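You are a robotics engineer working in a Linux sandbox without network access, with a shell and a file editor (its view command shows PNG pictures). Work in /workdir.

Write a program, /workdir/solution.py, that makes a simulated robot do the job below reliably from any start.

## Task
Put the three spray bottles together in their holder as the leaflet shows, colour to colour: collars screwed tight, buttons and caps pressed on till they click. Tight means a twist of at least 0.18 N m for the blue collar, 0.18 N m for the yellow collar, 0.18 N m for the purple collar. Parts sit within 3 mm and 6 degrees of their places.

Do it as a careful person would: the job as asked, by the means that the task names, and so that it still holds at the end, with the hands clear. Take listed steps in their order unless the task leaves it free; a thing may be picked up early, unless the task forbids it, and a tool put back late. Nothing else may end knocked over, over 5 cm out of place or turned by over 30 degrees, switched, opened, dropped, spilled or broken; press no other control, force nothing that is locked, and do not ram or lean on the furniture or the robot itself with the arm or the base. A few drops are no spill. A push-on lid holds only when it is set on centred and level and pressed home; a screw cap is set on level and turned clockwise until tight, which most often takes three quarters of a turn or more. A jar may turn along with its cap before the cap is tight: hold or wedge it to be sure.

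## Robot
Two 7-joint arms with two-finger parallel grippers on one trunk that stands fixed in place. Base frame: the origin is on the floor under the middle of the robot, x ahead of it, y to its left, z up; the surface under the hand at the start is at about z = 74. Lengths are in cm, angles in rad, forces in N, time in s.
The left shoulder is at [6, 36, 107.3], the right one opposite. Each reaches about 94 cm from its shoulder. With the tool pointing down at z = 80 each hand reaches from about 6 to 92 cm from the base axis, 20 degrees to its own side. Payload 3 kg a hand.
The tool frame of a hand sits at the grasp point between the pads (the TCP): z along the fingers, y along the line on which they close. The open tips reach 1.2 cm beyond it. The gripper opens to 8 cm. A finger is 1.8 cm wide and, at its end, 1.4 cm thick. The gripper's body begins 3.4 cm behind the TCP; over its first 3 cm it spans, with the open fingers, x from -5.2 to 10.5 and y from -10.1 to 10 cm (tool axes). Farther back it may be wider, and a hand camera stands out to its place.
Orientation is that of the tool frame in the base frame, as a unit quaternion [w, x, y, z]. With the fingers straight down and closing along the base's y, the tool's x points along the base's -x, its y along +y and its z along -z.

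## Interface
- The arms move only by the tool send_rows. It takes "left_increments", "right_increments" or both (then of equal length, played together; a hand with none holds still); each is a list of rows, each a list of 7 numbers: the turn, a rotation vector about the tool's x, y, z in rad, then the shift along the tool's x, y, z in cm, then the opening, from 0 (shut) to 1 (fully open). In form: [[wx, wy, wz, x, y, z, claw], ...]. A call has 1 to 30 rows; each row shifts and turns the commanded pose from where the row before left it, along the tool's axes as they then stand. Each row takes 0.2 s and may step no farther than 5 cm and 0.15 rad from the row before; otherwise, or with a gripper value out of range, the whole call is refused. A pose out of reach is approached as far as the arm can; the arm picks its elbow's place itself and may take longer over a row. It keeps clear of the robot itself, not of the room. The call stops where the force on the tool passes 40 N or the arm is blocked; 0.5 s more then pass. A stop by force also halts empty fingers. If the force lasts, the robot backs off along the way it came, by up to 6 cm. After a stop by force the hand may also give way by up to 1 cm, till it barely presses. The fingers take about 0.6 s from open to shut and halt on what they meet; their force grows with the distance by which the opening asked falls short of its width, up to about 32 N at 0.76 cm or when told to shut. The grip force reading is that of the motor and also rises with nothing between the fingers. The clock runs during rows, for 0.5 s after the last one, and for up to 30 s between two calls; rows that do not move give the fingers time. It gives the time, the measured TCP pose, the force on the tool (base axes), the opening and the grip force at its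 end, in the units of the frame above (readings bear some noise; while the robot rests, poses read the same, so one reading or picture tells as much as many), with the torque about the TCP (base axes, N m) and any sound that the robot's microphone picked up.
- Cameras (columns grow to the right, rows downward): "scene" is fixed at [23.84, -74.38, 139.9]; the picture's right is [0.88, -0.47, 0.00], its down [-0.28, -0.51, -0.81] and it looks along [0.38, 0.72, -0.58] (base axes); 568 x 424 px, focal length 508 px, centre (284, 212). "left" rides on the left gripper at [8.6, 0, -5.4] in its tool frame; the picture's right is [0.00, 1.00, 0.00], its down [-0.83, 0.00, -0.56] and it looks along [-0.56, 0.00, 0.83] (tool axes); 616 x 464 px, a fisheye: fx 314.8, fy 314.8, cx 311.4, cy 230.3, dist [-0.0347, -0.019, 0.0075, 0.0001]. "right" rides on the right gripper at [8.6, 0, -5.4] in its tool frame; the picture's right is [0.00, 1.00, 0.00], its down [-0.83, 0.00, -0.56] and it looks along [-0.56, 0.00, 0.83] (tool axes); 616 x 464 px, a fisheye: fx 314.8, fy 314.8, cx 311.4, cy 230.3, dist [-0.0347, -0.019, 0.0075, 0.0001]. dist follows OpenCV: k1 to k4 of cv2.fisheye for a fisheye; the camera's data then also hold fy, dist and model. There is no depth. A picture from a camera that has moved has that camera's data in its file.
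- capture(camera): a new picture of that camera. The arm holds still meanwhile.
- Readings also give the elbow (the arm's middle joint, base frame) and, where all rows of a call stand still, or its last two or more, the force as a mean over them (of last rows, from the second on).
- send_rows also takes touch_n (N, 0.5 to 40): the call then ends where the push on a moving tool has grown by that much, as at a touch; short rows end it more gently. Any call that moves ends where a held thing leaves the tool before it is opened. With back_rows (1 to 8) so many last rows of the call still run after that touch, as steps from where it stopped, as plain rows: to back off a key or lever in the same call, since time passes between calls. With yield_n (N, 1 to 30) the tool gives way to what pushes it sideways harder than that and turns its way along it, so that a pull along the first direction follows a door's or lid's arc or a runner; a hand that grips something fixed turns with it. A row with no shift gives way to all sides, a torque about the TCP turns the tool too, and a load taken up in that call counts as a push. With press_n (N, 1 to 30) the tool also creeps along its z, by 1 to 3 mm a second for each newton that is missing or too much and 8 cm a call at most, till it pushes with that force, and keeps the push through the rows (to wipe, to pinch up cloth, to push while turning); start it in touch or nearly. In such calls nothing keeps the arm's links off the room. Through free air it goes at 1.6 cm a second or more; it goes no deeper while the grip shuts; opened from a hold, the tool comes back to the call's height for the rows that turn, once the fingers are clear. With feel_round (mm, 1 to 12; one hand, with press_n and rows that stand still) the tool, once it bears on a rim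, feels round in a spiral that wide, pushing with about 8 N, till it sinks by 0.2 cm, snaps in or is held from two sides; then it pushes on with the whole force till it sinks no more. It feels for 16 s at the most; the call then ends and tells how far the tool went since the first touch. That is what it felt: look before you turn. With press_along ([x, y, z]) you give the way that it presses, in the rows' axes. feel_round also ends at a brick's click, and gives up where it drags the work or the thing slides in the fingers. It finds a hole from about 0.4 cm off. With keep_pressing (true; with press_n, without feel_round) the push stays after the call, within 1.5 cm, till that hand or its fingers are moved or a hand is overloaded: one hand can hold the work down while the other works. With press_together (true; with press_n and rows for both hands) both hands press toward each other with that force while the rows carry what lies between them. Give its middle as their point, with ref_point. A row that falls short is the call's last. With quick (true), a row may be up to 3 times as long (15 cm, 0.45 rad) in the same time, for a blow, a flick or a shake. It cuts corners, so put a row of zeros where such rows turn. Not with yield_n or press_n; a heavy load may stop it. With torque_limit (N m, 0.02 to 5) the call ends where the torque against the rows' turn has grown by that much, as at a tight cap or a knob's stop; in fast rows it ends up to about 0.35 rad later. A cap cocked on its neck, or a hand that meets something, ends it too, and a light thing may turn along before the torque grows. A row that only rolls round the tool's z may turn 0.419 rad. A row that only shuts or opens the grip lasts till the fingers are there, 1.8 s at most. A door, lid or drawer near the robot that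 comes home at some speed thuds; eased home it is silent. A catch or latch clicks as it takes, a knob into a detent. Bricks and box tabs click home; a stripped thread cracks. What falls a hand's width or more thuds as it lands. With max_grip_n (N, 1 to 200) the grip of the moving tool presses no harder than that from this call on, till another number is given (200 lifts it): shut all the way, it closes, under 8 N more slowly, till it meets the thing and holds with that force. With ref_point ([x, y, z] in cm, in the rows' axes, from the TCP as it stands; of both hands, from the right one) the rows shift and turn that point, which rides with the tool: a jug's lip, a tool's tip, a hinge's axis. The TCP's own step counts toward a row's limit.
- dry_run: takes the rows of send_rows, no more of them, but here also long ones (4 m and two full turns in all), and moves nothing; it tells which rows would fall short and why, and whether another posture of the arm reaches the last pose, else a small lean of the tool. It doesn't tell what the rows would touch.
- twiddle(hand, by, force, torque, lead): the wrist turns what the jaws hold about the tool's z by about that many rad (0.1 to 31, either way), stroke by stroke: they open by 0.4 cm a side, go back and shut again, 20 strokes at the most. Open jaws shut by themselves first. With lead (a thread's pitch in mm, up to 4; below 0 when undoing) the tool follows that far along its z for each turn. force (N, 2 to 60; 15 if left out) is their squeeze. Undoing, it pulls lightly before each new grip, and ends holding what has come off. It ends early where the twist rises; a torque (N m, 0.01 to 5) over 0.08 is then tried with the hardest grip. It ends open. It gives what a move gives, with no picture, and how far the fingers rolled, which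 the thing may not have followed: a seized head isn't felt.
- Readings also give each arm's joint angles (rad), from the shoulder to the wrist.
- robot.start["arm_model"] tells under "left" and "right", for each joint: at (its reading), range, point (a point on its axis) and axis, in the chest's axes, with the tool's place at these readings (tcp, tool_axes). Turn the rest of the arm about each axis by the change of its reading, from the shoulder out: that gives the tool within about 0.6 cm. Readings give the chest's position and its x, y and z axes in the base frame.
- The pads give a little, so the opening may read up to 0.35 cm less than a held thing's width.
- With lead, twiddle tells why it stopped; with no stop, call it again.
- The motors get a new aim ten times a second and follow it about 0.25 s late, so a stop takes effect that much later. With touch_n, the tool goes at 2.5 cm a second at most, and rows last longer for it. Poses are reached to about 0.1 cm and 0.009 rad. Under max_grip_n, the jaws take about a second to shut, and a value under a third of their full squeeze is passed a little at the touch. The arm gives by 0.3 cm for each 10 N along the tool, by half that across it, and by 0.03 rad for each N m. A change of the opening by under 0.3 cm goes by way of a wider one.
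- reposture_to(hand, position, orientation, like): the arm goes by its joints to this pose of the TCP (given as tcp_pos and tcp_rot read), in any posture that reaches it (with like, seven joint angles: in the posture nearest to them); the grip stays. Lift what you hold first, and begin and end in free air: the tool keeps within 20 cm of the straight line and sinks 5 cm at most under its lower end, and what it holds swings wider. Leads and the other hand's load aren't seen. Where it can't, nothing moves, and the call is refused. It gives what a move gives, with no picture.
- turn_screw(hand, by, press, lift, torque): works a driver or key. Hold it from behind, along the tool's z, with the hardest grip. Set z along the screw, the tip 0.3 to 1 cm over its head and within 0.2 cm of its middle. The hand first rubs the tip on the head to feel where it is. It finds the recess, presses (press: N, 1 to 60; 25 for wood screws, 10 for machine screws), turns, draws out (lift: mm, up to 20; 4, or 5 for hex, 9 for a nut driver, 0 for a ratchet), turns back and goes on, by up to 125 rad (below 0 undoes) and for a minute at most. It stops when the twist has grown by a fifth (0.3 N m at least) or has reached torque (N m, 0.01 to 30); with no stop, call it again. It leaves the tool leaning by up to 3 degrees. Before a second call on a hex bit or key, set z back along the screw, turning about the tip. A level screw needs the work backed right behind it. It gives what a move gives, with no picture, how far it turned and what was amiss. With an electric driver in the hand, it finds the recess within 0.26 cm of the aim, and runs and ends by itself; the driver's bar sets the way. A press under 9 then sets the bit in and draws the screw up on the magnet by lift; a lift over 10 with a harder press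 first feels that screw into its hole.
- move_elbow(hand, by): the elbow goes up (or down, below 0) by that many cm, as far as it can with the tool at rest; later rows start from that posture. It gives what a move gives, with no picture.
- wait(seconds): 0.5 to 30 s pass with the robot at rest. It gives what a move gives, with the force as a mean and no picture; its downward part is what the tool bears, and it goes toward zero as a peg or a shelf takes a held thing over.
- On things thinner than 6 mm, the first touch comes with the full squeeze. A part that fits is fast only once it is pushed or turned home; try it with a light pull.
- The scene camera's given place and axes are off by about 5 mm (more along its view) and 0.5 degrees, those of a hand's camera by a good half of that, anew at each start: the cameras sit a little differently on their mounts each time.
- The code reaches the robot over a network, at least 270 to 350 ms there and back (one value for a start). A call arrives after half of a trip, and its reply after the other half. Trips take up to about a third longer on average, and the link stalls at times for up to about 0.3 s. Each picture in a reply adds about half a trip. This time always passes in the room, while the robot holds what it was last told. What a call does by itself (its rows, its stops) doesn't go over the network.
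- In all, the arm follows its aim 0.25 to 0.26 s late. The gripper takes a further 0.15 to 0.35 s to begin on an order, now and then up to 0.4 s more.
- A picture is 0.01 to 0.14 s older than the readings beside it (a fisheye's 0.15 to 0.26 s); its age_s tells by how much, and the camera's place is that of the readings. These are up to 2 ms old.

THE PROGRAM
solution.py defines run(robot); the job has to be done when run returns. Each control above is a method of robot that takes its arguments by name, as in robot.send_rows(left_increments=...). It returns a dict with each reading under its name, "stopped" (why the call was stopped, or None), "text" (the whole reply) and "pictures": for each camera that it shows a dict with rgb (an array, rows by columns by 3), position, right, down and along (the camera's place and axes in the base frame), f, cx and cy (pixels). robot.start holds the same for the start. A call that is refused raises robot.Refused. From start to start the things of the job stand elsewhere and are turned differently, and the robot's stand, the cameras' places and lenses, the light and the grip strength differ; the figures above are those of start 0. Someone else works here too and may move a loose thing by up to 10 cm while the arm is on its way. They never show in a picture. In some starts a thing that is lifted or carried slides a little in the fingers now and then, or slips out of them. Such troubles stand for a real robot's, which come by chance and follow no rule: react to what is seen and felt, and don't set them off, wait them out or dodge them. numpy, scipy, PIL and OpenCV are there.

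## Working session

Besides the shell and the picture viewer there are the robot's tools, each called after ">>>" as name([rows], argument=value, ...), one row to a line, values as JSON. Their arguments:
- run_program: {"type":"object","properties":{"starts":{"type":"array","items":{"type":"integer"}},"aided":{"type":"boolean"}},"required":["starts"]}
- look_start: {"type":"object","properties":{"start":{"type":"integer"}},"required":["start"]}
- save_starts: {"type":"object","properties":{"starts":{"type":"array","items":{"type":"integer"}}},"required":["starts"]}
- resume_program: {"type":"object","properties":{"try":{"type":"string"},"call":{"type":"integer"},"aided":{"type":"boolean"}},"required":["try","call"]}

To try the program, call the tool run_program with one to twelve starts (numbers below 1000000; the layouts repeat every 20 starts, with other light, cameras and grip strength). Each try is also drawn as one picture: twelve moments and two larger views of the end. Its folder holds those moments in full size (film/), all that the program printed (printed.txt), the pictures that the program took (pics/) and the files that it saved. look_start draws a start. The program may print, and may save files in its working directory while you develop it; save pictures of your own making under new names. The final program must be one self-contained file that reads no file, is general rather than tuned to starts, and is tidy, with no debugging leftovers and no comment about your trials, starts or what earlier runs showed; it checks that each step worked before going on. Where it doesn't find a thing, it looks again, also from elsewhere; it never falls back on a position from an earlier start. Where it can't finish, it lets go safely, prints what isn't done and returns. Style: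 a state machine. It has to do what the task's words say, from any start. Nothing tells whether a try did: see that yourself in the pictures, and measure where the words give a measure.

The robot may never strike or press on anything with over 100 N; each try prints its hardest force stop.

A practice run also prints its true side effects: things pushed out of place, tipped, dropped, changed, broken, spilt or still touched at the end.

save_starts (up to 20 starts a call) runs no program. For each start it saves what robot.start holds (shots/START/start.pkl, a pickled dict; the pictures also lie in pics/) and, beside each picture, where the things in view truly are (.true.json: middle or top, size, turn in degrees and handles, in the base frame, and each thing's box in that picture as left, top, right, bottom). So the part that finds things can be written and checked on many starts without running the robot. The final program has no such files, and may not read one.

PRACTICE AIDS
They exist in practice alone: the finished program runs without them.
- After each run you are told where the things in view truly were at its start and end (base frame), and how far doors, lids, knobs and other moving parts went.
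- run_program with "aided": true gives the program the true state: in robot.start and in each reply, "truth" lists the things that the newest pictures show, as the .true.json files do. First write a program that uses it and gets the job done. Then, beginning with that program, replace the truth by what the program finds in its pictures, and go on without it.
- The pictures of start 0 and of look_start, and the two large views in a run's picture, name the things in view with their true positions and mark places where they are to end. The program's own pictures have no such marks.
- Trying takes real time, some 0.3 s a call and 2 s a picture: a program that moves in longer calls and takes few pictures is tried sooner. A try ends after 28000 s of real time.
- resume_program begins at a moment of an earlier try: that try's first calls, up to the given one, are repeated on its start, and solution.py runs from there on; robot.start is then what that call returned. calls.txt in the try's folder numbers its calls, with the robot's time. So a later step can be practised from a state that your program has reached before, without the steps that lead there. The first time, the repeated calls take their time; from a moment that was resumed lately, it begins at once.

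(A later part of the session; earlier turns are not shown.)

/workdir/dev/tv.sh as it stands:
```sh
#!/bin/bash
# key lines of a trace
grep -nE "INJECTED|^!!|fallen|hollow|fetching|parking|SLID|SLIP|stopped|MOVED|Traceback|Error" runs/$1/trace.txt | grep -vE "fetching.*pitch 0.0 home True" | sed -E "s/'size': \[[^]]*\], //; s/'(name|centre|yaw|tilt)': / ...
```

```bash
cd /workdir; grep -nE "clearing|parking|^!!|fallen|fetching button|find white|MOVED" runs/042_start239/trace.txt | cut -c1-200 | head -30; echo; dev/tv.sh 042_start237 200 | head -30
```

```text
54:   find white button [49.55 -9.27] 0.90 [ 35.64 -34.54] 0.83 [ 31.44 -35.7 ] 0.74 [42.66 62.9 ] 0.61 [32.74 63.02] 0.55
56:   clearing None
95:   clearing None
128:   clearing None
328:!! grasp: the yellow collar was not between the fingers
335:   MOVED {'name': 'yellow collar', 'centre': [30.2, 28.8, 75.1], 'size': [3.5, 3.5, 2.3], 'yaw': 165.0, 'tilt': 0, 'foot_top_z': [74.0, 76.3]} [[35.7, 25.7, 75.1]]
342:   fallen yellow collar 3 24.0 [30.17 28.71 75.14] ax [-0.  0.  1.] 0.93 | [41.19 10.42 75.76] ax [ 0.65  0.76 -0.  ] 0.00 | [47.2  10.17 75.76] ax [-1.   -0.01  0.  ] 0.00 |
350:   fallen yellow collar 3 6.0 [30.18 28.72 75.14] ax [-0.  0.  1.] 0.90 |
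476:   fetching button [ 35.64 -34.54  74.  ] cost 1.11 right yaw -0.00 pitch 0.3 home True at [ 35.64 -34.54  75.61]
513:   fetching button [ 31.44 -35.7   74.  ] cost 1.30 right yaw -0.00 pitch 0.5 home True at [ 31.44 -35.7   75.68]
549:   fetching button [49.55 -9.27 74.  ] cost inf 
550:!! there is no room to grasp the button
561:   fallen button 3 24.0 [ 43.41 -16.53  75.73] ax [-0.  0. -1.] 0.59 | [ 38.61 -11.81  74.75] ax [0.36 0.93 0.  ] 0.41 | [ 37.87 -11.83  74.75] ax [0.97 0.24 0.  ] 0.34 |
571:   fallen button 4 6.0 [ 41.83 -10.79  80.11] ax [-0.11  0.89  0.44] 0.47 |
583:   fallen button 4 6.0
592:   fallen button 3 24.0 [ 55.7  -48.25  74.75] ax [1.   0.02 0.  ] 0.65 | [ 44.97 -16.84  75.72] ax [-0.  0. -1.] 0.57 | [ 67.14 -48.54  74.75] ax [-0.59  0.81 -0.  ] 0.24 |
598:   fallen button 3 6.0 [ 59.4  -48.59  74.75] ax [-0.03  1.    0.  ] 0.34 | [ 59.39 -48.59  74.75] ax [-0.07  1.   -0.  ] 0.34 | [ 51.65 -48.58  74.73] ax [-0. -0.  1.] 0.28 |
611:   fallen button 4 6.0 [ 41.91 -10.41  80.37] ax [0.   0.99 0.1 ] 0.52 | [ 44.4  -16.9   75.73] ax [-0.  0. -1.] 0.32 | [ 48.79 -11.71  74.72] ax [-0. -0.  1.] 0.23 |
621:   fallen button 3 24.0 [ 68.36 -15.3   75.65] ax [-0.97 -0.04 -0.23] 0.33 | [45.2  11.84 75.72] ax [-0. -0. -1.] 0.32 | [40.51 -8.29 77.92] ax [-0. -0.  1.] 0.17 |
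630:   fallen button 3 24.0 [ 21.2  -36.96  74.75] ax [0.03 1.   0.  ] 0.42 | [ 23.36 -48.6   74.75] ax [-1.   -0.03  0.  ] 0.39 | [ 15.75 -31.24  74.75] ax [ 0.18 -0.98  0.  ] 0.25 |
638:   fallen button 3 24.0 [21.53 19.12 74.75] ax [ 0.01  1.   -0.  ] 0.51 | [21.56 22.06 74.75] ax [0.01 1.   0.  ] 0.49 | [ 21.46 -12.19  74.75] ax [-0.15 -0.99 -0.  ] 0.46 |
650:   fallen button 3 6.0 [21.03 22.4  74.75] ax [-0.02 -1.    0.  ] 0.47 | [21.74 26.06 74.72] ax [-0.  0. -1.] 0.37 |
657:   fallen button 3 6.0 [21.58 25.72 74.73] ax [-0. -0. -1.] 0.30 | [21.07 29.07 74.75] ax [-0.32  0.95 -0.  ] 0.23 |
672:   fallen button 3 6.0 [ 16.8  -18.22  82.87] ax [-0.45  0.89 -0.06] 0.26 | [ 17.73 -17.14  84.03] ax [-0.17  0.74  0.65] 0.23 |
682:   fallen button 3 24.0 [38.3  64.29 74.75] ax [-1.    0.03 -0.  ] 0.58 | [33.01 60.96 77.67] ax [-0.01 -1.    0.05] 0.57 | [38.4  65.04 74.75] ax [ 0.09  1.   -0.  ] 0.54 |
691:   fallen button 3 24.0 [85.42 17.78 75.25] ax [ 0.99 -0.1  -0.  ] 0.43 | [100.52  35.27  74.75] ax [-0.24  0.97  0.  ] 0.36 | [100.58  34.52  74.75] ax [ 0.39  0.92 -0.  ] 0.34 |
692:   fallen button 3 6.0 [85.78 17.26 75.05] ax [-0.05  0.99  0.11] 0.29 |
694:   fallen button 3 6.0 [99.93 39.78 74.72] ax [0. 0. 1.] 0.26 | [100.94  37.03  74.75] ax [-0.51  0.86 -0.  ] 0.24 | [101.37  29.77  74.75] ax [-0.99 -0.17  0.  ] 0.16 |
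705:   fallen button 3 24.0 [69.24  3.75 79.08] ax [ 0.99 -0.13 -0.03] 0.46 | [69.16  7.1  79.06] ax [ 0.98 -0.01 -0.17] 0.41 | [69.11  1.15 78.22] ax [-0.02 -1.    0.03] 0.37 |
715:   fallen button 4 6.0 [68.56 -2.92 75.25] ax [-1.  0.  0.] 0.00 | [68.41  5.45 75.25] ax [-1.   -0.09  0.  ] 0.00 | [68.43  3.16 75.25] ax [-0.98 -0.17  0.  ] 0.00 |

207: r123 t=302.4 n=27 p=[ 63.68 -17.24 96.58] y=0.60 pt=-0.00 w=0.0 f=[0.7 0.5 0.1] mz=0.03 heard: thud stopped in row 17 (right hand): the held thing left the tool
208:!! carry: the pump has left the fingers
214: MOVED {'spray pump', [60.7, -22.6, 74.8], 41.0, 83
221: fallen pump 3 24.0 [ 57.6 -20.09 75.29] ax [-0.76 0.64 0.12] 0.83 | [ 57.6 -20.09 75.29] ax [-0.76 0.64 0.12] 0.82 | [ 64.4 -14.68 75.29] ax [0.99 0.04 0.12] 0.36 |
231: fallen pump 4 6.0 [ 57.72 -20.18 75.29] ax [-0.76 0.63 0.12] 0.72 | [ 57.73 -20.19 75.29] ax [-0.76 0.63 0.12] 0.69 | [ 57.71 -20.18 75.29] ax [-0.76 0.63 0.12] 0.68 |
265: fetching pump [ 58.7 -20.99 75.14] cost 15.26 right yaw -0.69 pitch 0.0 home False at [ 57.6 -20.08 75.4 ]
275: parking [45. 22. 75.41] yaw 2.16 pitch 0.00
289: MOVED {'spray pump', [42.7, 25.3, 74.8], -159.0, 83
296: fallen pump 3 24.0 [44.99 21.8 75.29] ax [ 0.54 -0.83 0.12] 0.92 | [44.99 21.8 75.29] ax [ 0.54 -0.83 0.12] 0.92 | [40.65 28.44 74.48] ax [-0.54 0.83 -0.13] 0.38 |
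305: fallen pump 4 6.0 [44.99 21.82 75.29] ax [ 0.54 -0.83 0.12] 0.81 | [44.99 21.82 75.29] ax [ 0.54 -0.83 0.12] 0.81 | [42.04 25.82 75.29] ax [ 0.53 -0.84 0.12] 0.18 |
307: fetching pump [44.3 22.88 75.14] cost 1.80 right yaw 2.15 pitch -0.4 home True at [45.27 21.4 75.66]
318: r194 t=493.4 n=30 p=[46.94 17.42 80.05] y=1.84 pt=-0.21 w=0.0 f=[-0.5 0.1 0.7] mz=0.0 stopped in row 9 (right hand): the held thing left the tool
319:!! carry: the pump has left the fingers
326: MOVED {'spray pump', [44.2, 25.0, 74.8], 48.0, 83
333: fallen pump 3 24.0 [46.39 21.41 75.29] ax [ 0.52 -0.85 0.12] 0.89 | [46.39 21.41 75.29] ax [ 0.52 -0.85 0.12] 0.89 | [46.39 21.41 75.29] ax [ 0.52 -0.85 0.12] 0.89 |
342: fallen pump 4 6.0 [46.38 21.46 75.29] ax [ 0.52 -0.85 0.12] 0.83 | [46.38 21.46 75.29] ax [ 0.52 -0.85 0.12] 0.83 | [46.38 21.46 75.29] ax [ 0.52 -0.85 0.12] 0.83 |
344: fetching pump [45.72 22.54 75.14] cost 2.21 right yaw 2.12 pitch -0.4 home True at [46.64 21.04 75.66]
355: r218 t=560.3 n=30 p=[50.64 10.64 85.73] y=1.30 pt=0.08 w=0.0 f=[0. 0.6 0.6] mz=-0.01 stopped in row 22 (right hand): the held thing left the tool
356:!! carry: the pump has left the fingers
364: MOVED {'spray pump', [50.0, 17.4, 74.8], 25.0, 83
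371: fallen pump 3 24.0 [49.68 13.32 75.29] ax [-0.09 -0.99 0.12] 0.86 | [49.69 13.32 75.29] ax [-0.09 -0.99 0.12] 0.85 | [49.68 13.32 75.29] ax [-0.09 -0.99 0.12] 0.85 |
380: fallen pump 4 6.0 [49.7 13.33 75.29] ax [-0.08 -0.99 0.12] 0.82 | [49.7 13.33 75.29] ax [-0.08 -0.99 0.12] 0.81 | [49.7 13.33 75.29] ax [-0.08 -0.99 0.12] 0.81 |
382: fetching pump [49.81 14.59 75.14] cost 8.07 left yaw -1.65 pitch 0.0 home False at [49.69 13.18 75.4 ]
391: parking [49. 24. 75.32] yaw -2.63 pitch 0.00
403: MOVED {'spray pump', [52.7, 26.2, 74.8], -24.0, 83
410: fallen pump 3 24.0 [49.2 24.13 75.29] ax [-0.86 -0.49 0.12] 0.89 | [49.2 24.13 75.29] ax [-0.86 -0.49 0.12] 0.88 | [49.2 24.13 75.29] ax [-0.86 -0.49 0.12] 0.88 |
419: fallen pump 4 6.0 [49.19 24.12 75.29] ax [-0.86 -0.49 0.12] 0.80 | [49.2 24.12 75.29] ax [-0.86 -0.49 0.12] 0.79 | [49.2 24.12 75.29] ax [-0.86 -0.49 0.12] 0.79 |
421: fetching pump [50.3 24.75 75.14] cost 2.13 right yaw 0.51 pitch -0.4 home True at [48.76 23.88 75.66]
440: SLID [ 58.83 -10.71 93.67] tilt 0.005 off [-0. -0.01 -0.63] px 2.2 sup [0.55, 0.66]
444: SLID [ 58.91 -10.74 95.17] tilt 0.005 off [-0. -0.01 -0.62] px 2.2 sup [0.52, 0.66]
```

```bash
cd /workdir; cat dev/src/d_plan.py
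```

```text
# ---------------------------------------------------------------- what is known of the table

ORDER = ("bottle", "pump", "collar", "button", "cap")


def colour_of(kind, bottle):
    return "white" if kind in ("pump", "button") else bottle


class Scene:
    def __init__(self):
        self.holder = self.stand = self.leaflet = None
        self.loose = []                                     # parts that are not home yet
        self.strays = []                                    # what looks like a part but can't be grasped
        self.stacks = {colour: [] for colour in COLOURS}    # parts in the pockets, lowest first
        self.doubt = np.zeros(WORKSPACE.shape[:2])          # cells that may hold something else
        self.foreign = np.zeros(WORKSPACE.shape[:2], bool)  # cells on and round things of other jobs
        self.front = 0.0                                    # x of the table's front edge

    def fixtures(self):
        return [thing for thing in (self.holder, self.stand, self.leaflet) if thing]

    @property
    def back(self):
        """How far ahead the table is known to reach; a wall may stand right behind that."""
        if self.leaflet is None:
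            return self.holder.pos[0] + 42
        foot = self.leaflet.boxes()[1]
        return max(foot.centre[0] + foot.extent[0], self.holder.pos[0] + 40)

    def things(self, without=()):
        everything = self.fixtures() + self.loose + self.strays + sum(self.stacks.values(), [])
        return [thing for thing in everything if thing not in without]

    def seat_of(self, kind, colour):
        """A part as it will stand when it is home."""
        stack = self.stacks[colour]
        pos = self.holder.pocket(colour) + SHAPES[kind].seat * UP
        if stack:
            pos[:2] = [part for part in stack if part.kind != "button"][-1].pos[:2]
        return Part(kind, colour_of(kind, colour), pos, self.holder.rot)

    def loose_like(self, model):
        return [part for part in self.loose if part.name == model.name]

    def add_parts(self, views, kind, colour, count):
        """Takes up as many parts of a kind and colour as are missing, if the pictures show them."""
        found = []
        if kind == "pump" and self.stand:
            slots = [self.stand.pos + self.stand.rot @ [0, y, 0] for y in Stand.SLOTS]
            found = [sight_part(views, Part(kind, colour, slot), 1.0, self.fixtures()) for slot in slots]
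        elif kind != "pump" and count:
            found = find_parts(views, kind, colour, self.things())
        self.add_found(found, count)
        if kind == "pump" and self.stand:
            self.centre_stand()

    def centre_stand(self):
        """Corrects the stand's rough place by the pumps in its slots."""
        pumps = [within(part, self.stand.pos, self.stand.rot).pos for part in self.loose if part.kind == "pump"]
        pumps = np.array([pos for pos in pumps if abs(pos[2]) < 0.3 and abs(pos[0]) < 1.5]).reshape(-1, 3)
        slots = np.array([min(Stand.SLOTS, key=lambda slot: abs(slot - y)) for y in pumps[:, 1]])
        if len(set(slots)) > 1:
            slant, across = np.polyfit(slots, pumps[:, 0], 1)
            shift = self.stand.rot @ [across, np.mean(pumps[:, 1] - slots), 0]
            self.stand.pos, self.stand.rot = self.stand.pos + shift, spun(-slant) @ self.stand.rot

    def add_found(self, found, count):
        """Takes up the first few of some scored sightings that are sure and new."""
        for part, score in found:
            known = any(part.is_at(other) for other in self.loose + self.strays)
            if count and score > FOUND and not known and not self.is_foreign(part):
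                self.loose.append(part)
                count -= 1

    def add_seated(self, views, kind, colour):
        """Takes up a part that has come to stand on its seat or above it."""
        stack = self.stacks[colour]
        part, score = sight_seated(views, self.seat_of(kind, colour), stack, self.things(without=stack))
        if score > 0.5:
            self.loose.append(part)

    def follow_stand(self, views):
        """If the stand has been moved, notes its new place and forgets the pumps at the old one."""
        new = find_stand(views, 1) if self.stand is None or stand_is_gone(views, self.stand) else None
        if new:
            self.stand = new
            self.loose = [part for part in self.loose if part.kind != "pump" or part.lying]

    def follow_neighbours(self, views, point):
        """Notes the new places of upright parts round a point that have been pushed aside."""
        for part in self.loose:
            if part.kind == "pump" or part.tilt > 0.1 or np.linalg.norm(part.pos - point) > 20:
                continue
            others = self.things(without=[part])
            if sight_part(views, part, 0.5, others)[1] < 0.4:
                for new, score in find_parts(views, *part.name, others)[:1]:
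                    if score > FOUND and np.linalg.norm(new.pos - part.pos) < 12:
                        part.pos, part.rot = new.pos, new.rot

    def refit_stack(self, view, colour, others=()):
        """Updates the places of the parts in a pocket, within their play, if the picture bears them out."""
        stack, pocket = self.stacks[colour], self.holder.pocket(colour)
        blockers = self.things(without=stack) + list(others)
        found, _ = locate([view], [stack], 0.25, blockers)
        found, support = fit([view], found, (0.1, 0.1, 0, 0, 0, 0.04), blockers)
        for i, part in enumerate(found if support > 0.6 else ()):
            rest = blockers + found[:i] + found[i + 1:]
            (single,), own = fit([view], [part], (0.05, 0.05, 0, 0, 0, 0), rest)
            part = single if own > 0.6 and len(view.edges_of([single], rest)) > 28 else part
            if np.linalg.norm((part.pos - pocket)[:2]) < 0.3:
                stack[i] = part

    def top_sits(self, view, colour, rise, slack):
        """Tells whether the picture shows the top part of a stack upright, so much above its seat."""
        self.refit_stack(view, colour)
        top = self.stacks[colour][-1:]
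        (seen,), support = fit([view], top, (0.05, 0.05, 0.3, 0.03, 0.03, 0), self.things(without=top))
        error = seen.pos[2] - self.seat_of(seen.kind, colour).pos[2] - rise
        return support > 0.55 and abs(error) < slack and seen.tilt < 0.08

    def note_doubts(self, views):
        """Marks what is neither bare table nor a known thing; on the table it weighs more."""
        bare, cells = bare_table(views), WORKSPACE + TABLE * UP
        doubt = ~bare
        for box in boxes_of(self.things()):
            doubt &= box.gap(cells + 0.3 * UP) > 1.5
        patches, _ = ndimage.label(bare)
        table = patches == np.bincount(patches[bare]).argmax()
        hull = cv2.convexHull(np.argwhere(table)[:, ::-1].astype(np.int32))
        inside = cv2.fillConvexPoly(np.zeros(bare.shape, np.uint8), hull, 1)
        self.doubt = ndimage.binary_opening(doubt, np.ones((3, 3))) * (0.15 + 0.85 * inside)
        self.front = np.percentile(WORKSPACE[table][:, 0], 4)
        shown = doubt & (sum(view.sees(cells, self.fixtures()) for view in views) > 1)
        patches, _ = ndimage.label(shown & ndimage.binary_erosion(inside, iterations=int(6 / CELL), border_value=1))
        clutter = (patches > 0) & (np.bincount(patches.ravel())[patches] * CELL ** 2 > 30)
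        beyond = ndimage.binary_opening(shown, np.ones((14, 14))) | (inside.cumsum(axis=0) < 3)
        self.foreign = ndimage.binary_dilation(clutter, iterations=int(3.5 / CELL)) | beyond

    def is_foreign(self, part):
        return self.foreign[cells_under(part.middle)]

    def doubts_under(self, points, height=11.0):
        """For those of the points that are low, the doubt about the place under them."""
        return self.doubt[cells_under(points[points[:, 2] < TABLE + height])]

    def ventures(self, skin, pose):
        """Tells whether the hand is low over ground beside or behind the job, where furniture may stand."""
        points = skin @ pose.rot.T + pose.pos
        return np.count_nonzero(self.doubts_under(points[points[:, 0] > self.front], 22.0)) > 5

    def roomy_spots(self, near):
        """Bare places on the table, far from tall things, the best first."""
        spots = WORKSPACE[::4, ::4] + TABLE * UP
        room = np.minimum(CELL * ndimage.distance_transform_edt(self.doubt == 0)[::4, ::4] - 4, 8.0)
        for thing in self.things():
            small = isinstance(thing, Part) and thing.kind != "bottle"
            for box in thing.boxes():
                room = np.minimum(room, 2 * box.gap(spots) - 6 if small else box.gap(spots) - 6)
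        score = room - 0.08 * np.linalg.norm(spots - near, axis=-1)
        return spots[room > 0][np.argsort(-score[room > 0])]


# ---------------------------------------------------------------- choosing poses

PITCHES = (0.0, 0.1, -0.1, 0.2, -0.2, 0.3, -0.3, 0.4, -0.4, 0.5, -0.5, 0.65, 0.8)
OFFSETS = (0.0, 0.3, -0.3, 0.6, -0.6)
HOVER = 7.0
AWKWARD = 4.0
CEILING = 110.0


@dataclass(eq=False)
class Plan:
    """How a part is picked up, and whether it then goes home or is only set down elsewhere."""
    part: Part
    arm: Arm = None
    grasp: Pose = None
    cost: float = math.inf
    homeward: bool = True
    spare: float = 0.0      # for a part that is taken askew: the further opening that it needs,
    shut_on: Part = None    # and roughly where it is once the fingers have shut


def cheapest(plans):
    return min(plans, key=lambda plan: plan.cost)


def askew_holds(part):
    """Other ways to take a lying part: a stand-in to aim at, the part once gripped, and the opening needed."""
    shape, skin = part.shape, part.skin()
    if not shape.holds:
        upright = replace(part, pos=np.r_[part.middle[:2], part.lowest], rot=np.eye(3))
        yield upright, upright, math.hypot(shape.width, shape.top)
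    for (along, up), angle in itertools.product(shape.holds, spread(1.2, 0.3)):
        pivot, turn = part.at(shape.grip + along), spun(angle)
        shut_on = replace(part, pos=pivot + turn @ (part.pos - pivot), rot=turn @ part.rot)
        axis = unit(shut_on.rot[:, 2] * [1, 1, 0])
        between = (skin - pivot)[np.abs((skin - pivot) @ axis) < 1.3]
        aim = replace(shut_on, pos=shut_on.pos + along * axis + up * UP)
        yield aim, shut_on, 2 * np.abs(between @ np.cross(axis, UP)).max()


def gripped(part, arm):
    """A part in the tool frame, as the fingers have centred and squared it."""
    held = within(part, arm.pose.pos, arm.rot)
    axis, closing = unit(held.rot[:, 2] * [1, 0, 1]), np.array([0.0, 1.0, 0.0])
    return replace(held, pos=held.pos * [1, 0, 1], rot=np.column_stack([np.cross(closing, axis), closing, axis]))


def upright_pitch(held):
    """The pitch at which a part, given in the tool frame, stands upright."""
    return math.atan2(held.rot[0, 2], -held.rot[2, 2])


def resting_pitch(held):
    """The pitch for setting a held part down, and how many quarter turns it then lacks to upright."""
    upright, low, high = upright_pitch(held), min(PITCHES), max(PITCHES)
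    pitches = [upright - math.copysign(quarters * math.pi / 2, upright) for quarters in range(3)]
    quarters = next(i for i, pitch in enumerate(pitches) if low - 0.32 < pitch < high + 0.32)
    return min(high, max(low, pitches[quarters])), quarters


def holding_pose(held, seat, yaw):
    """The tool pose at which the held part stands upright on the seat."""
    pose = Pose(seat.pos, yaw, upright_pitch(held))
    return replace(pose, pos=seat.pos - pose.rot @ held.pos)


def grasp_pose(part, yaw, pitch, offset=0.0):
    """The pose in which the fingers hold a part and their tips stay above its lowest face."""
    pose, shape = Pose(part.pos, yaw, pitch), part.shape
    lean = math.acos(min(1.0, abs(pose.rot[:, 2] @ part.rot[:, 2])))
    height = shape.grip + tip_depth(lean) - tip_depth(0.0)
    pos = part.at(shape.top - height if part.tilt > 2.4 else height) + spun(yaw) @ [offset, 0, 0]
    pos[2] = max(pos[2], part.lowest + tip_depth(pitch) + 0.2)
    return replace(pose, pos=pos)


class Planner:
    def __init__(self, scene, arms):
        self.scene, self.arms = scene, arms
        self.failed = []        # plans that have failed

    def yaws_for(self, arm, part):
        """The yaws at which the fingers close squarely on a part."""
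        if part.lying:
            square, step = math.atan2(part.rot[1, 2], part.rot[0, 2]), math.pi
        elif part.kind == "bottle":
            square, step = heading(part.rot), math.pi / 2
        else:
            nearest = min(self.scene.fixtures(), key=lambda thing: thing.boxes()[0].gap(part.pos))
            square, step = heading(nearest.rot), math.pi / 16
        bearing = arm.bearing(part.pos)
        yaws = bearing + wrapped(square - bearing, step) + spread(2 * math.pi, step)
        return [yaw for yaw in yaws if TWIST_RANGE[0] <= arm.side * (yaw - bearing) <= TWIST_RANGE[1]]

    def crowding(self, skin, pose, wrist, boxes):
        """How tight a pose is for the hand; infinite if it would touch something."""
        body = HAND_SKIN @ pose.rot.T + pose.pos
        room = min(clearance(skin, pose, boxes, 1.6, 0.12), 2 * (body[:, 2].min() - TABLE))
        if wrist[2] < TABLE + 22:
            room = min(room, min(box.gap(wrist) for box in boxes) - WRIST_RADIUS)
        if room < 0.12:
            return math.inf
        doubt = min(3.0, self.scene.doubts_under(body).sum() / 80)
        return 2.0 * (1.6 - room) ** 2 + 20 * max(0.0, 0.4 - room) + doubt

    def best_pose(self, arm, options, part, things, bound=math.inf, spare=0.0):
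        """Of poses with their own costs, the one with the least strain and crowding, and its cost."""
        things = [thing for thing in things
                  if not isinstance(thing, Part) or np.linalg.norm((thing.middle - part.middle)[:2]) > 0.8]
        boxes, skin = boxes_of(things), hand_skin(part.shape.width + spare + FINGER_ROOM)
        near = [thing for thing in things if np.linalg.norm(thing.pos - part.pos) < 25]
        ranked = [(cost + max(arm.strain(pose), arm.strain(pose.raised(12))), pose) for pose, cost in options]
        best = None, math.inf
        for cost, pose in sorted(ranked, key=lambda item: item[0]):
            if cost >= min(bound, best[1]):
                break
            eye, mark = pose.pos + pose.rot @ arm.camera.seat_pos, part.at(max(0.3, part.shape.top - 2))[None]
            cost += self.crowding(skin, pose, arm.wrist(pose), boxes)
            if cost < best[1]:
                cost += sum(any(thing.covers(eye + rise * UP, mark)[0] for thing in near) for rise in (3, HOVER))
                best = min(best, (pose, cost), key=lambda item: item[1])
        return best

    def grasps(self, arm, part, pitch, offset, homeward):
        """The grasps at one pitch and offset, each with its cost."""
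        for yaw in self.yaws_for(arm, part):
            pose = grasp_pose(part, yaw, pitch, offset)
            _, quarters = resting_pitch(within(part, pose.pos, pose.rot))
            if quarters == 0 or not homeward:
                failures = sum(plan.arm is arm and plan.part.is_at(part) and abs(plan.grasp.yaw - yaw) < 0.5
                               and abs(plan.grasp.pitch - pitch) < 0.25 for plan in self.failed)
                yield pose, 8 * quarters + 5 * failures

    def picking(self, part, busy_arm, seat=None, things=None, spare=0.0):
        """The arm and grasp that suit picking a part up and, given its seat, putting it home."""
        best, things = Plan(part), things or self.scene.things()
        offsets = OFFSETS[:1] if part.lying or part.kind in ("bottle", "pump") else OFFSETS
        for offset, pitch, arm in itertools.product(offsets, PITCHES, self.arms):
            cost = 2.5 * abs(pitch) + 7 * abs(offset) + 0.3 * (arm is not busy_arm)
            hides_seat = seat and part.kind in ("collar", "cap") and pitch > 0.55
            if cost >= best.cost or hides_seat:
                continue
            options = self.grasps(arm, part, pitch, offset, bool(seat))
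            grasp, picking = self.best_pose(arm, options, part, things, best.cost - cost, spare)
            cost += picking
            if seat and grasp:
                cost += self.placing(arm, within(part, grasp.pos, grasp.rot), seat, grasp.yaw, best.cost - cost)[1]
            if cost < best.cost:
                best = Plan(part, arm, grasp, cost, bool(seat), spare)
        return best

    def picking_askew(self, part, busy_arm):
        """A plan to move a part that lies where the fingers can't close on it in the usual way."""
        plans, things = [Plan(part)], self.scene.things(without=[part])
        for aim, shut_on, width in askew_holds(part) if part.lying else ():
            free = min(box.gap(shut_on.skin()).min() for box in boxes_of(things)) > -0.1
            if free and width + FINGER_ROOM < FULL_OPENING:
                plan = self.picking(aim, busy_arm, things=things, spare=width - part.shape.width)
                cost = plan.cost + 0.5 * width + 0.3 * np.linalg.norm(aim.pos - part.pos)
                plans.append(replace(plan, part=part, cost=cost, shut_on=shut_on))
        return cheapest(plans)

    def placing(self, arm, held, seat, yaw_now, bound=math.inf):
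        options = [(holding_pose(held, seat, yaw), 0.03 * abs(yaw - yaw_now)) for yaw in self.yaws_for(arm, seat)]
        return self.best_pose(arm, options, seat, self.scene.things(), bound)

    def fetching(self, seat, busy_arm):
        """The plan for a seat; failing that, one that stands its part up, or moves it or a neighbour away."""
        parts = self.scene.loose_like(seat)
        plan = cheapest([Plan(None)] + [self.picking(part, busy_arm, seat) for part in parts
                                        if part.tilt < 0.3 or part.kind == "pump"])
        neighbours = [other for other in self.scene.loose if other not in parts and other.kind != "pump"
                      and any(np.linalg.norm(other.pos - part.pos) < 12 for part in parts)]
        for others, picking in ((parts, self.picking), (parts, self.picking_askew), (neighbours, self.picking)):
            if others and plan.arm is None:
                plan = cheapest(picking(part, busy_arm) for part in others)
        return plan

    def screwing(self, collar, busy_arm):
        plans = []
        for arm in self.arms:
            options = [(grasp_pose(collar, yaw, 0.0), 0.5 * (arm is not busy_arm))
                       for yaw in self.yaws_for(arm, collar)]
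            plans.append(Plan(collar, arm, *self.best_pose(arm, options, collar, self.scene.things())))
        return cheapest(plans)

    def raising(self, arm, part, seat):
        """The cost of bringing a part upright that is about to be laid down; its top should face the arm."""
        rot = spun(math.atan2(part.rot[1, 2], part.rot[0, 2])) @ turned([0, part.shape.lying_tilt, 0])
        part = part.posed(rot)
        part.pos += (TABLE - part.lowest) * UP
        if min(box.gap(part.skin()).min() for box in boxes_of(self.scene.things())) < 2.0:
            return math.inf
        handy = rot[:, 2] @ unit(arm.shoulder - part.pos) > 0.4
        cost = self.picking(part, arm, seat if part.kind == "pump" else None).cost if handy else math.inf
        return min(cost, 2 * AWKWARD) + self.scene.doubts_under(part.skin()).sum()

    def parking(self, arm, held, seat):
        """A pose that sets the held part down where it can be picked up well; None if there is none."""
        pitch, quarters = resting_pitch(held)
        if held.kind == "pump":
            pitch, quarters = arm.pose.pitch, 1
            if carried(held, 0.0, arm.rot).tilt < 0.8:
                return None
        rot = Pose(arm.pose.pos, 0.0, pitch).rot
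        height = max(0.1 + tip_depth(pitch), -carried(held, 0.0, rot).lowest)
        best, things = (None, math.inf), self.scene.things()
        for spot in self.scene.roomy_spots(arm.pose.pos)[:900:10]:
            for twist in spread(math.pi, math.pi / 8):
                pose = Pose(spot + height * UP, arm.yaw_for(spot, twist), pitch)
                own = arm.strain(replace(pose, pitch=0.0)) + 0.03 * abs(pose.yaw - arm.pose.yaw)
                cost = self.best_pose(arm, [(pose, own)], replace(held, pos=spot), things, best[1])[1]
                if quarters == 1 and cost < best[1]:
                    cost += self.raising(arm, carried(held, pose.pos, pose.rot), seat)
                best = min(best, (pose, cost), key=lambda item: item[1])
            if best[1] < (AWKWARD if quarters == 1 else 1.0):
                break
        return best[0]

    def crossing(self, arm, goal, opening, held):
        """Poses that lead from above the hand to above the goal. A load stays low, so that it can't fall far."""
        start, boxes = arm.pose, boxes_of(self.scene.things()) + [TABLE_TOP]
        skin = np.vstack([hand_skin(opening)[::5]] + [box.skin(1.0) for box in (held.boxes() if held else [])])
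        radius = min(40.0, *(np.linalg.norm((pose.pos - arm.shoulder)[:2]) for pose in (start, goal)))
        stride, margin = (CARRYING_STRIDE, 2.0) if held else (STRIDE, 2.5)
        length = max(np.linalg.norm((goal.pos - start.pos)[:2]), abs(goal.yaw - start.yaw) * STRIDE / TURN_STRIDE)
        poses = [start.towards(goal, k) for k in np.linspace(0, 1, 2 + int(1.1 * length / stride))]
        for pose in poses:
            outward = (pose.pos - arm.shoulder) * [1, 1, 0]
            pose.pos += unit(outward) * max(0.0, radius - np.linalg.norm(outward))

        def is_clear(pose):
            if held:
                unsure = (self.scene.doubts_under(skin @ pose.rot.T + pose.pos) > 0.5).sum() > 5
            else:
                unsure = self.scene.ventures(skin, pose)
            return not unsure and clearance(skin, pose, boxes, margin, margin) >= margin

        levels = np.arange(start.pos[2] + margin if held else max(start.pos[2], goal.pos[2]), CEILING, 1.0)
        needs = [next((z for z in levels if is_clear(pose.at_height(z))), CEILING) for pose in poses]
        needs[-1] = max(needs[-1], goal.pos[2])
        needs = ndimage.maximum_filter1d(needs, 3 if held else 2 * len(poses))
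        heights = np.minimum(np.maximum.accumulate(needs), np.maximum.accumulate(needs[::-1])[::-1])
        return [pose.at_height(z) for pose, z in zip(poses, heights)]

    def clearing(self, busy_arm):
        """A plan to move a part away that the filled holder would hem in; None if there is no need."""
        scene = self.scene
        for part in scene.loose:
            if part.kind in ORDER[2:] and scene.holder.boxes()[0].gap(part.pos) < 10:
                stacks = [scene.seat_of(kind, colour) for kind in ORDER[:ORDER.index(part.kind) + 1]
                          for colour in COLOURS]
                later = self.picking(part, busy_arm, things=scene.fixtures() + stacks)
                if later.cost > AWKWARD and (now := self.picking(part, busy_arm)).cost < later.cost:
                    return now
        return None
```

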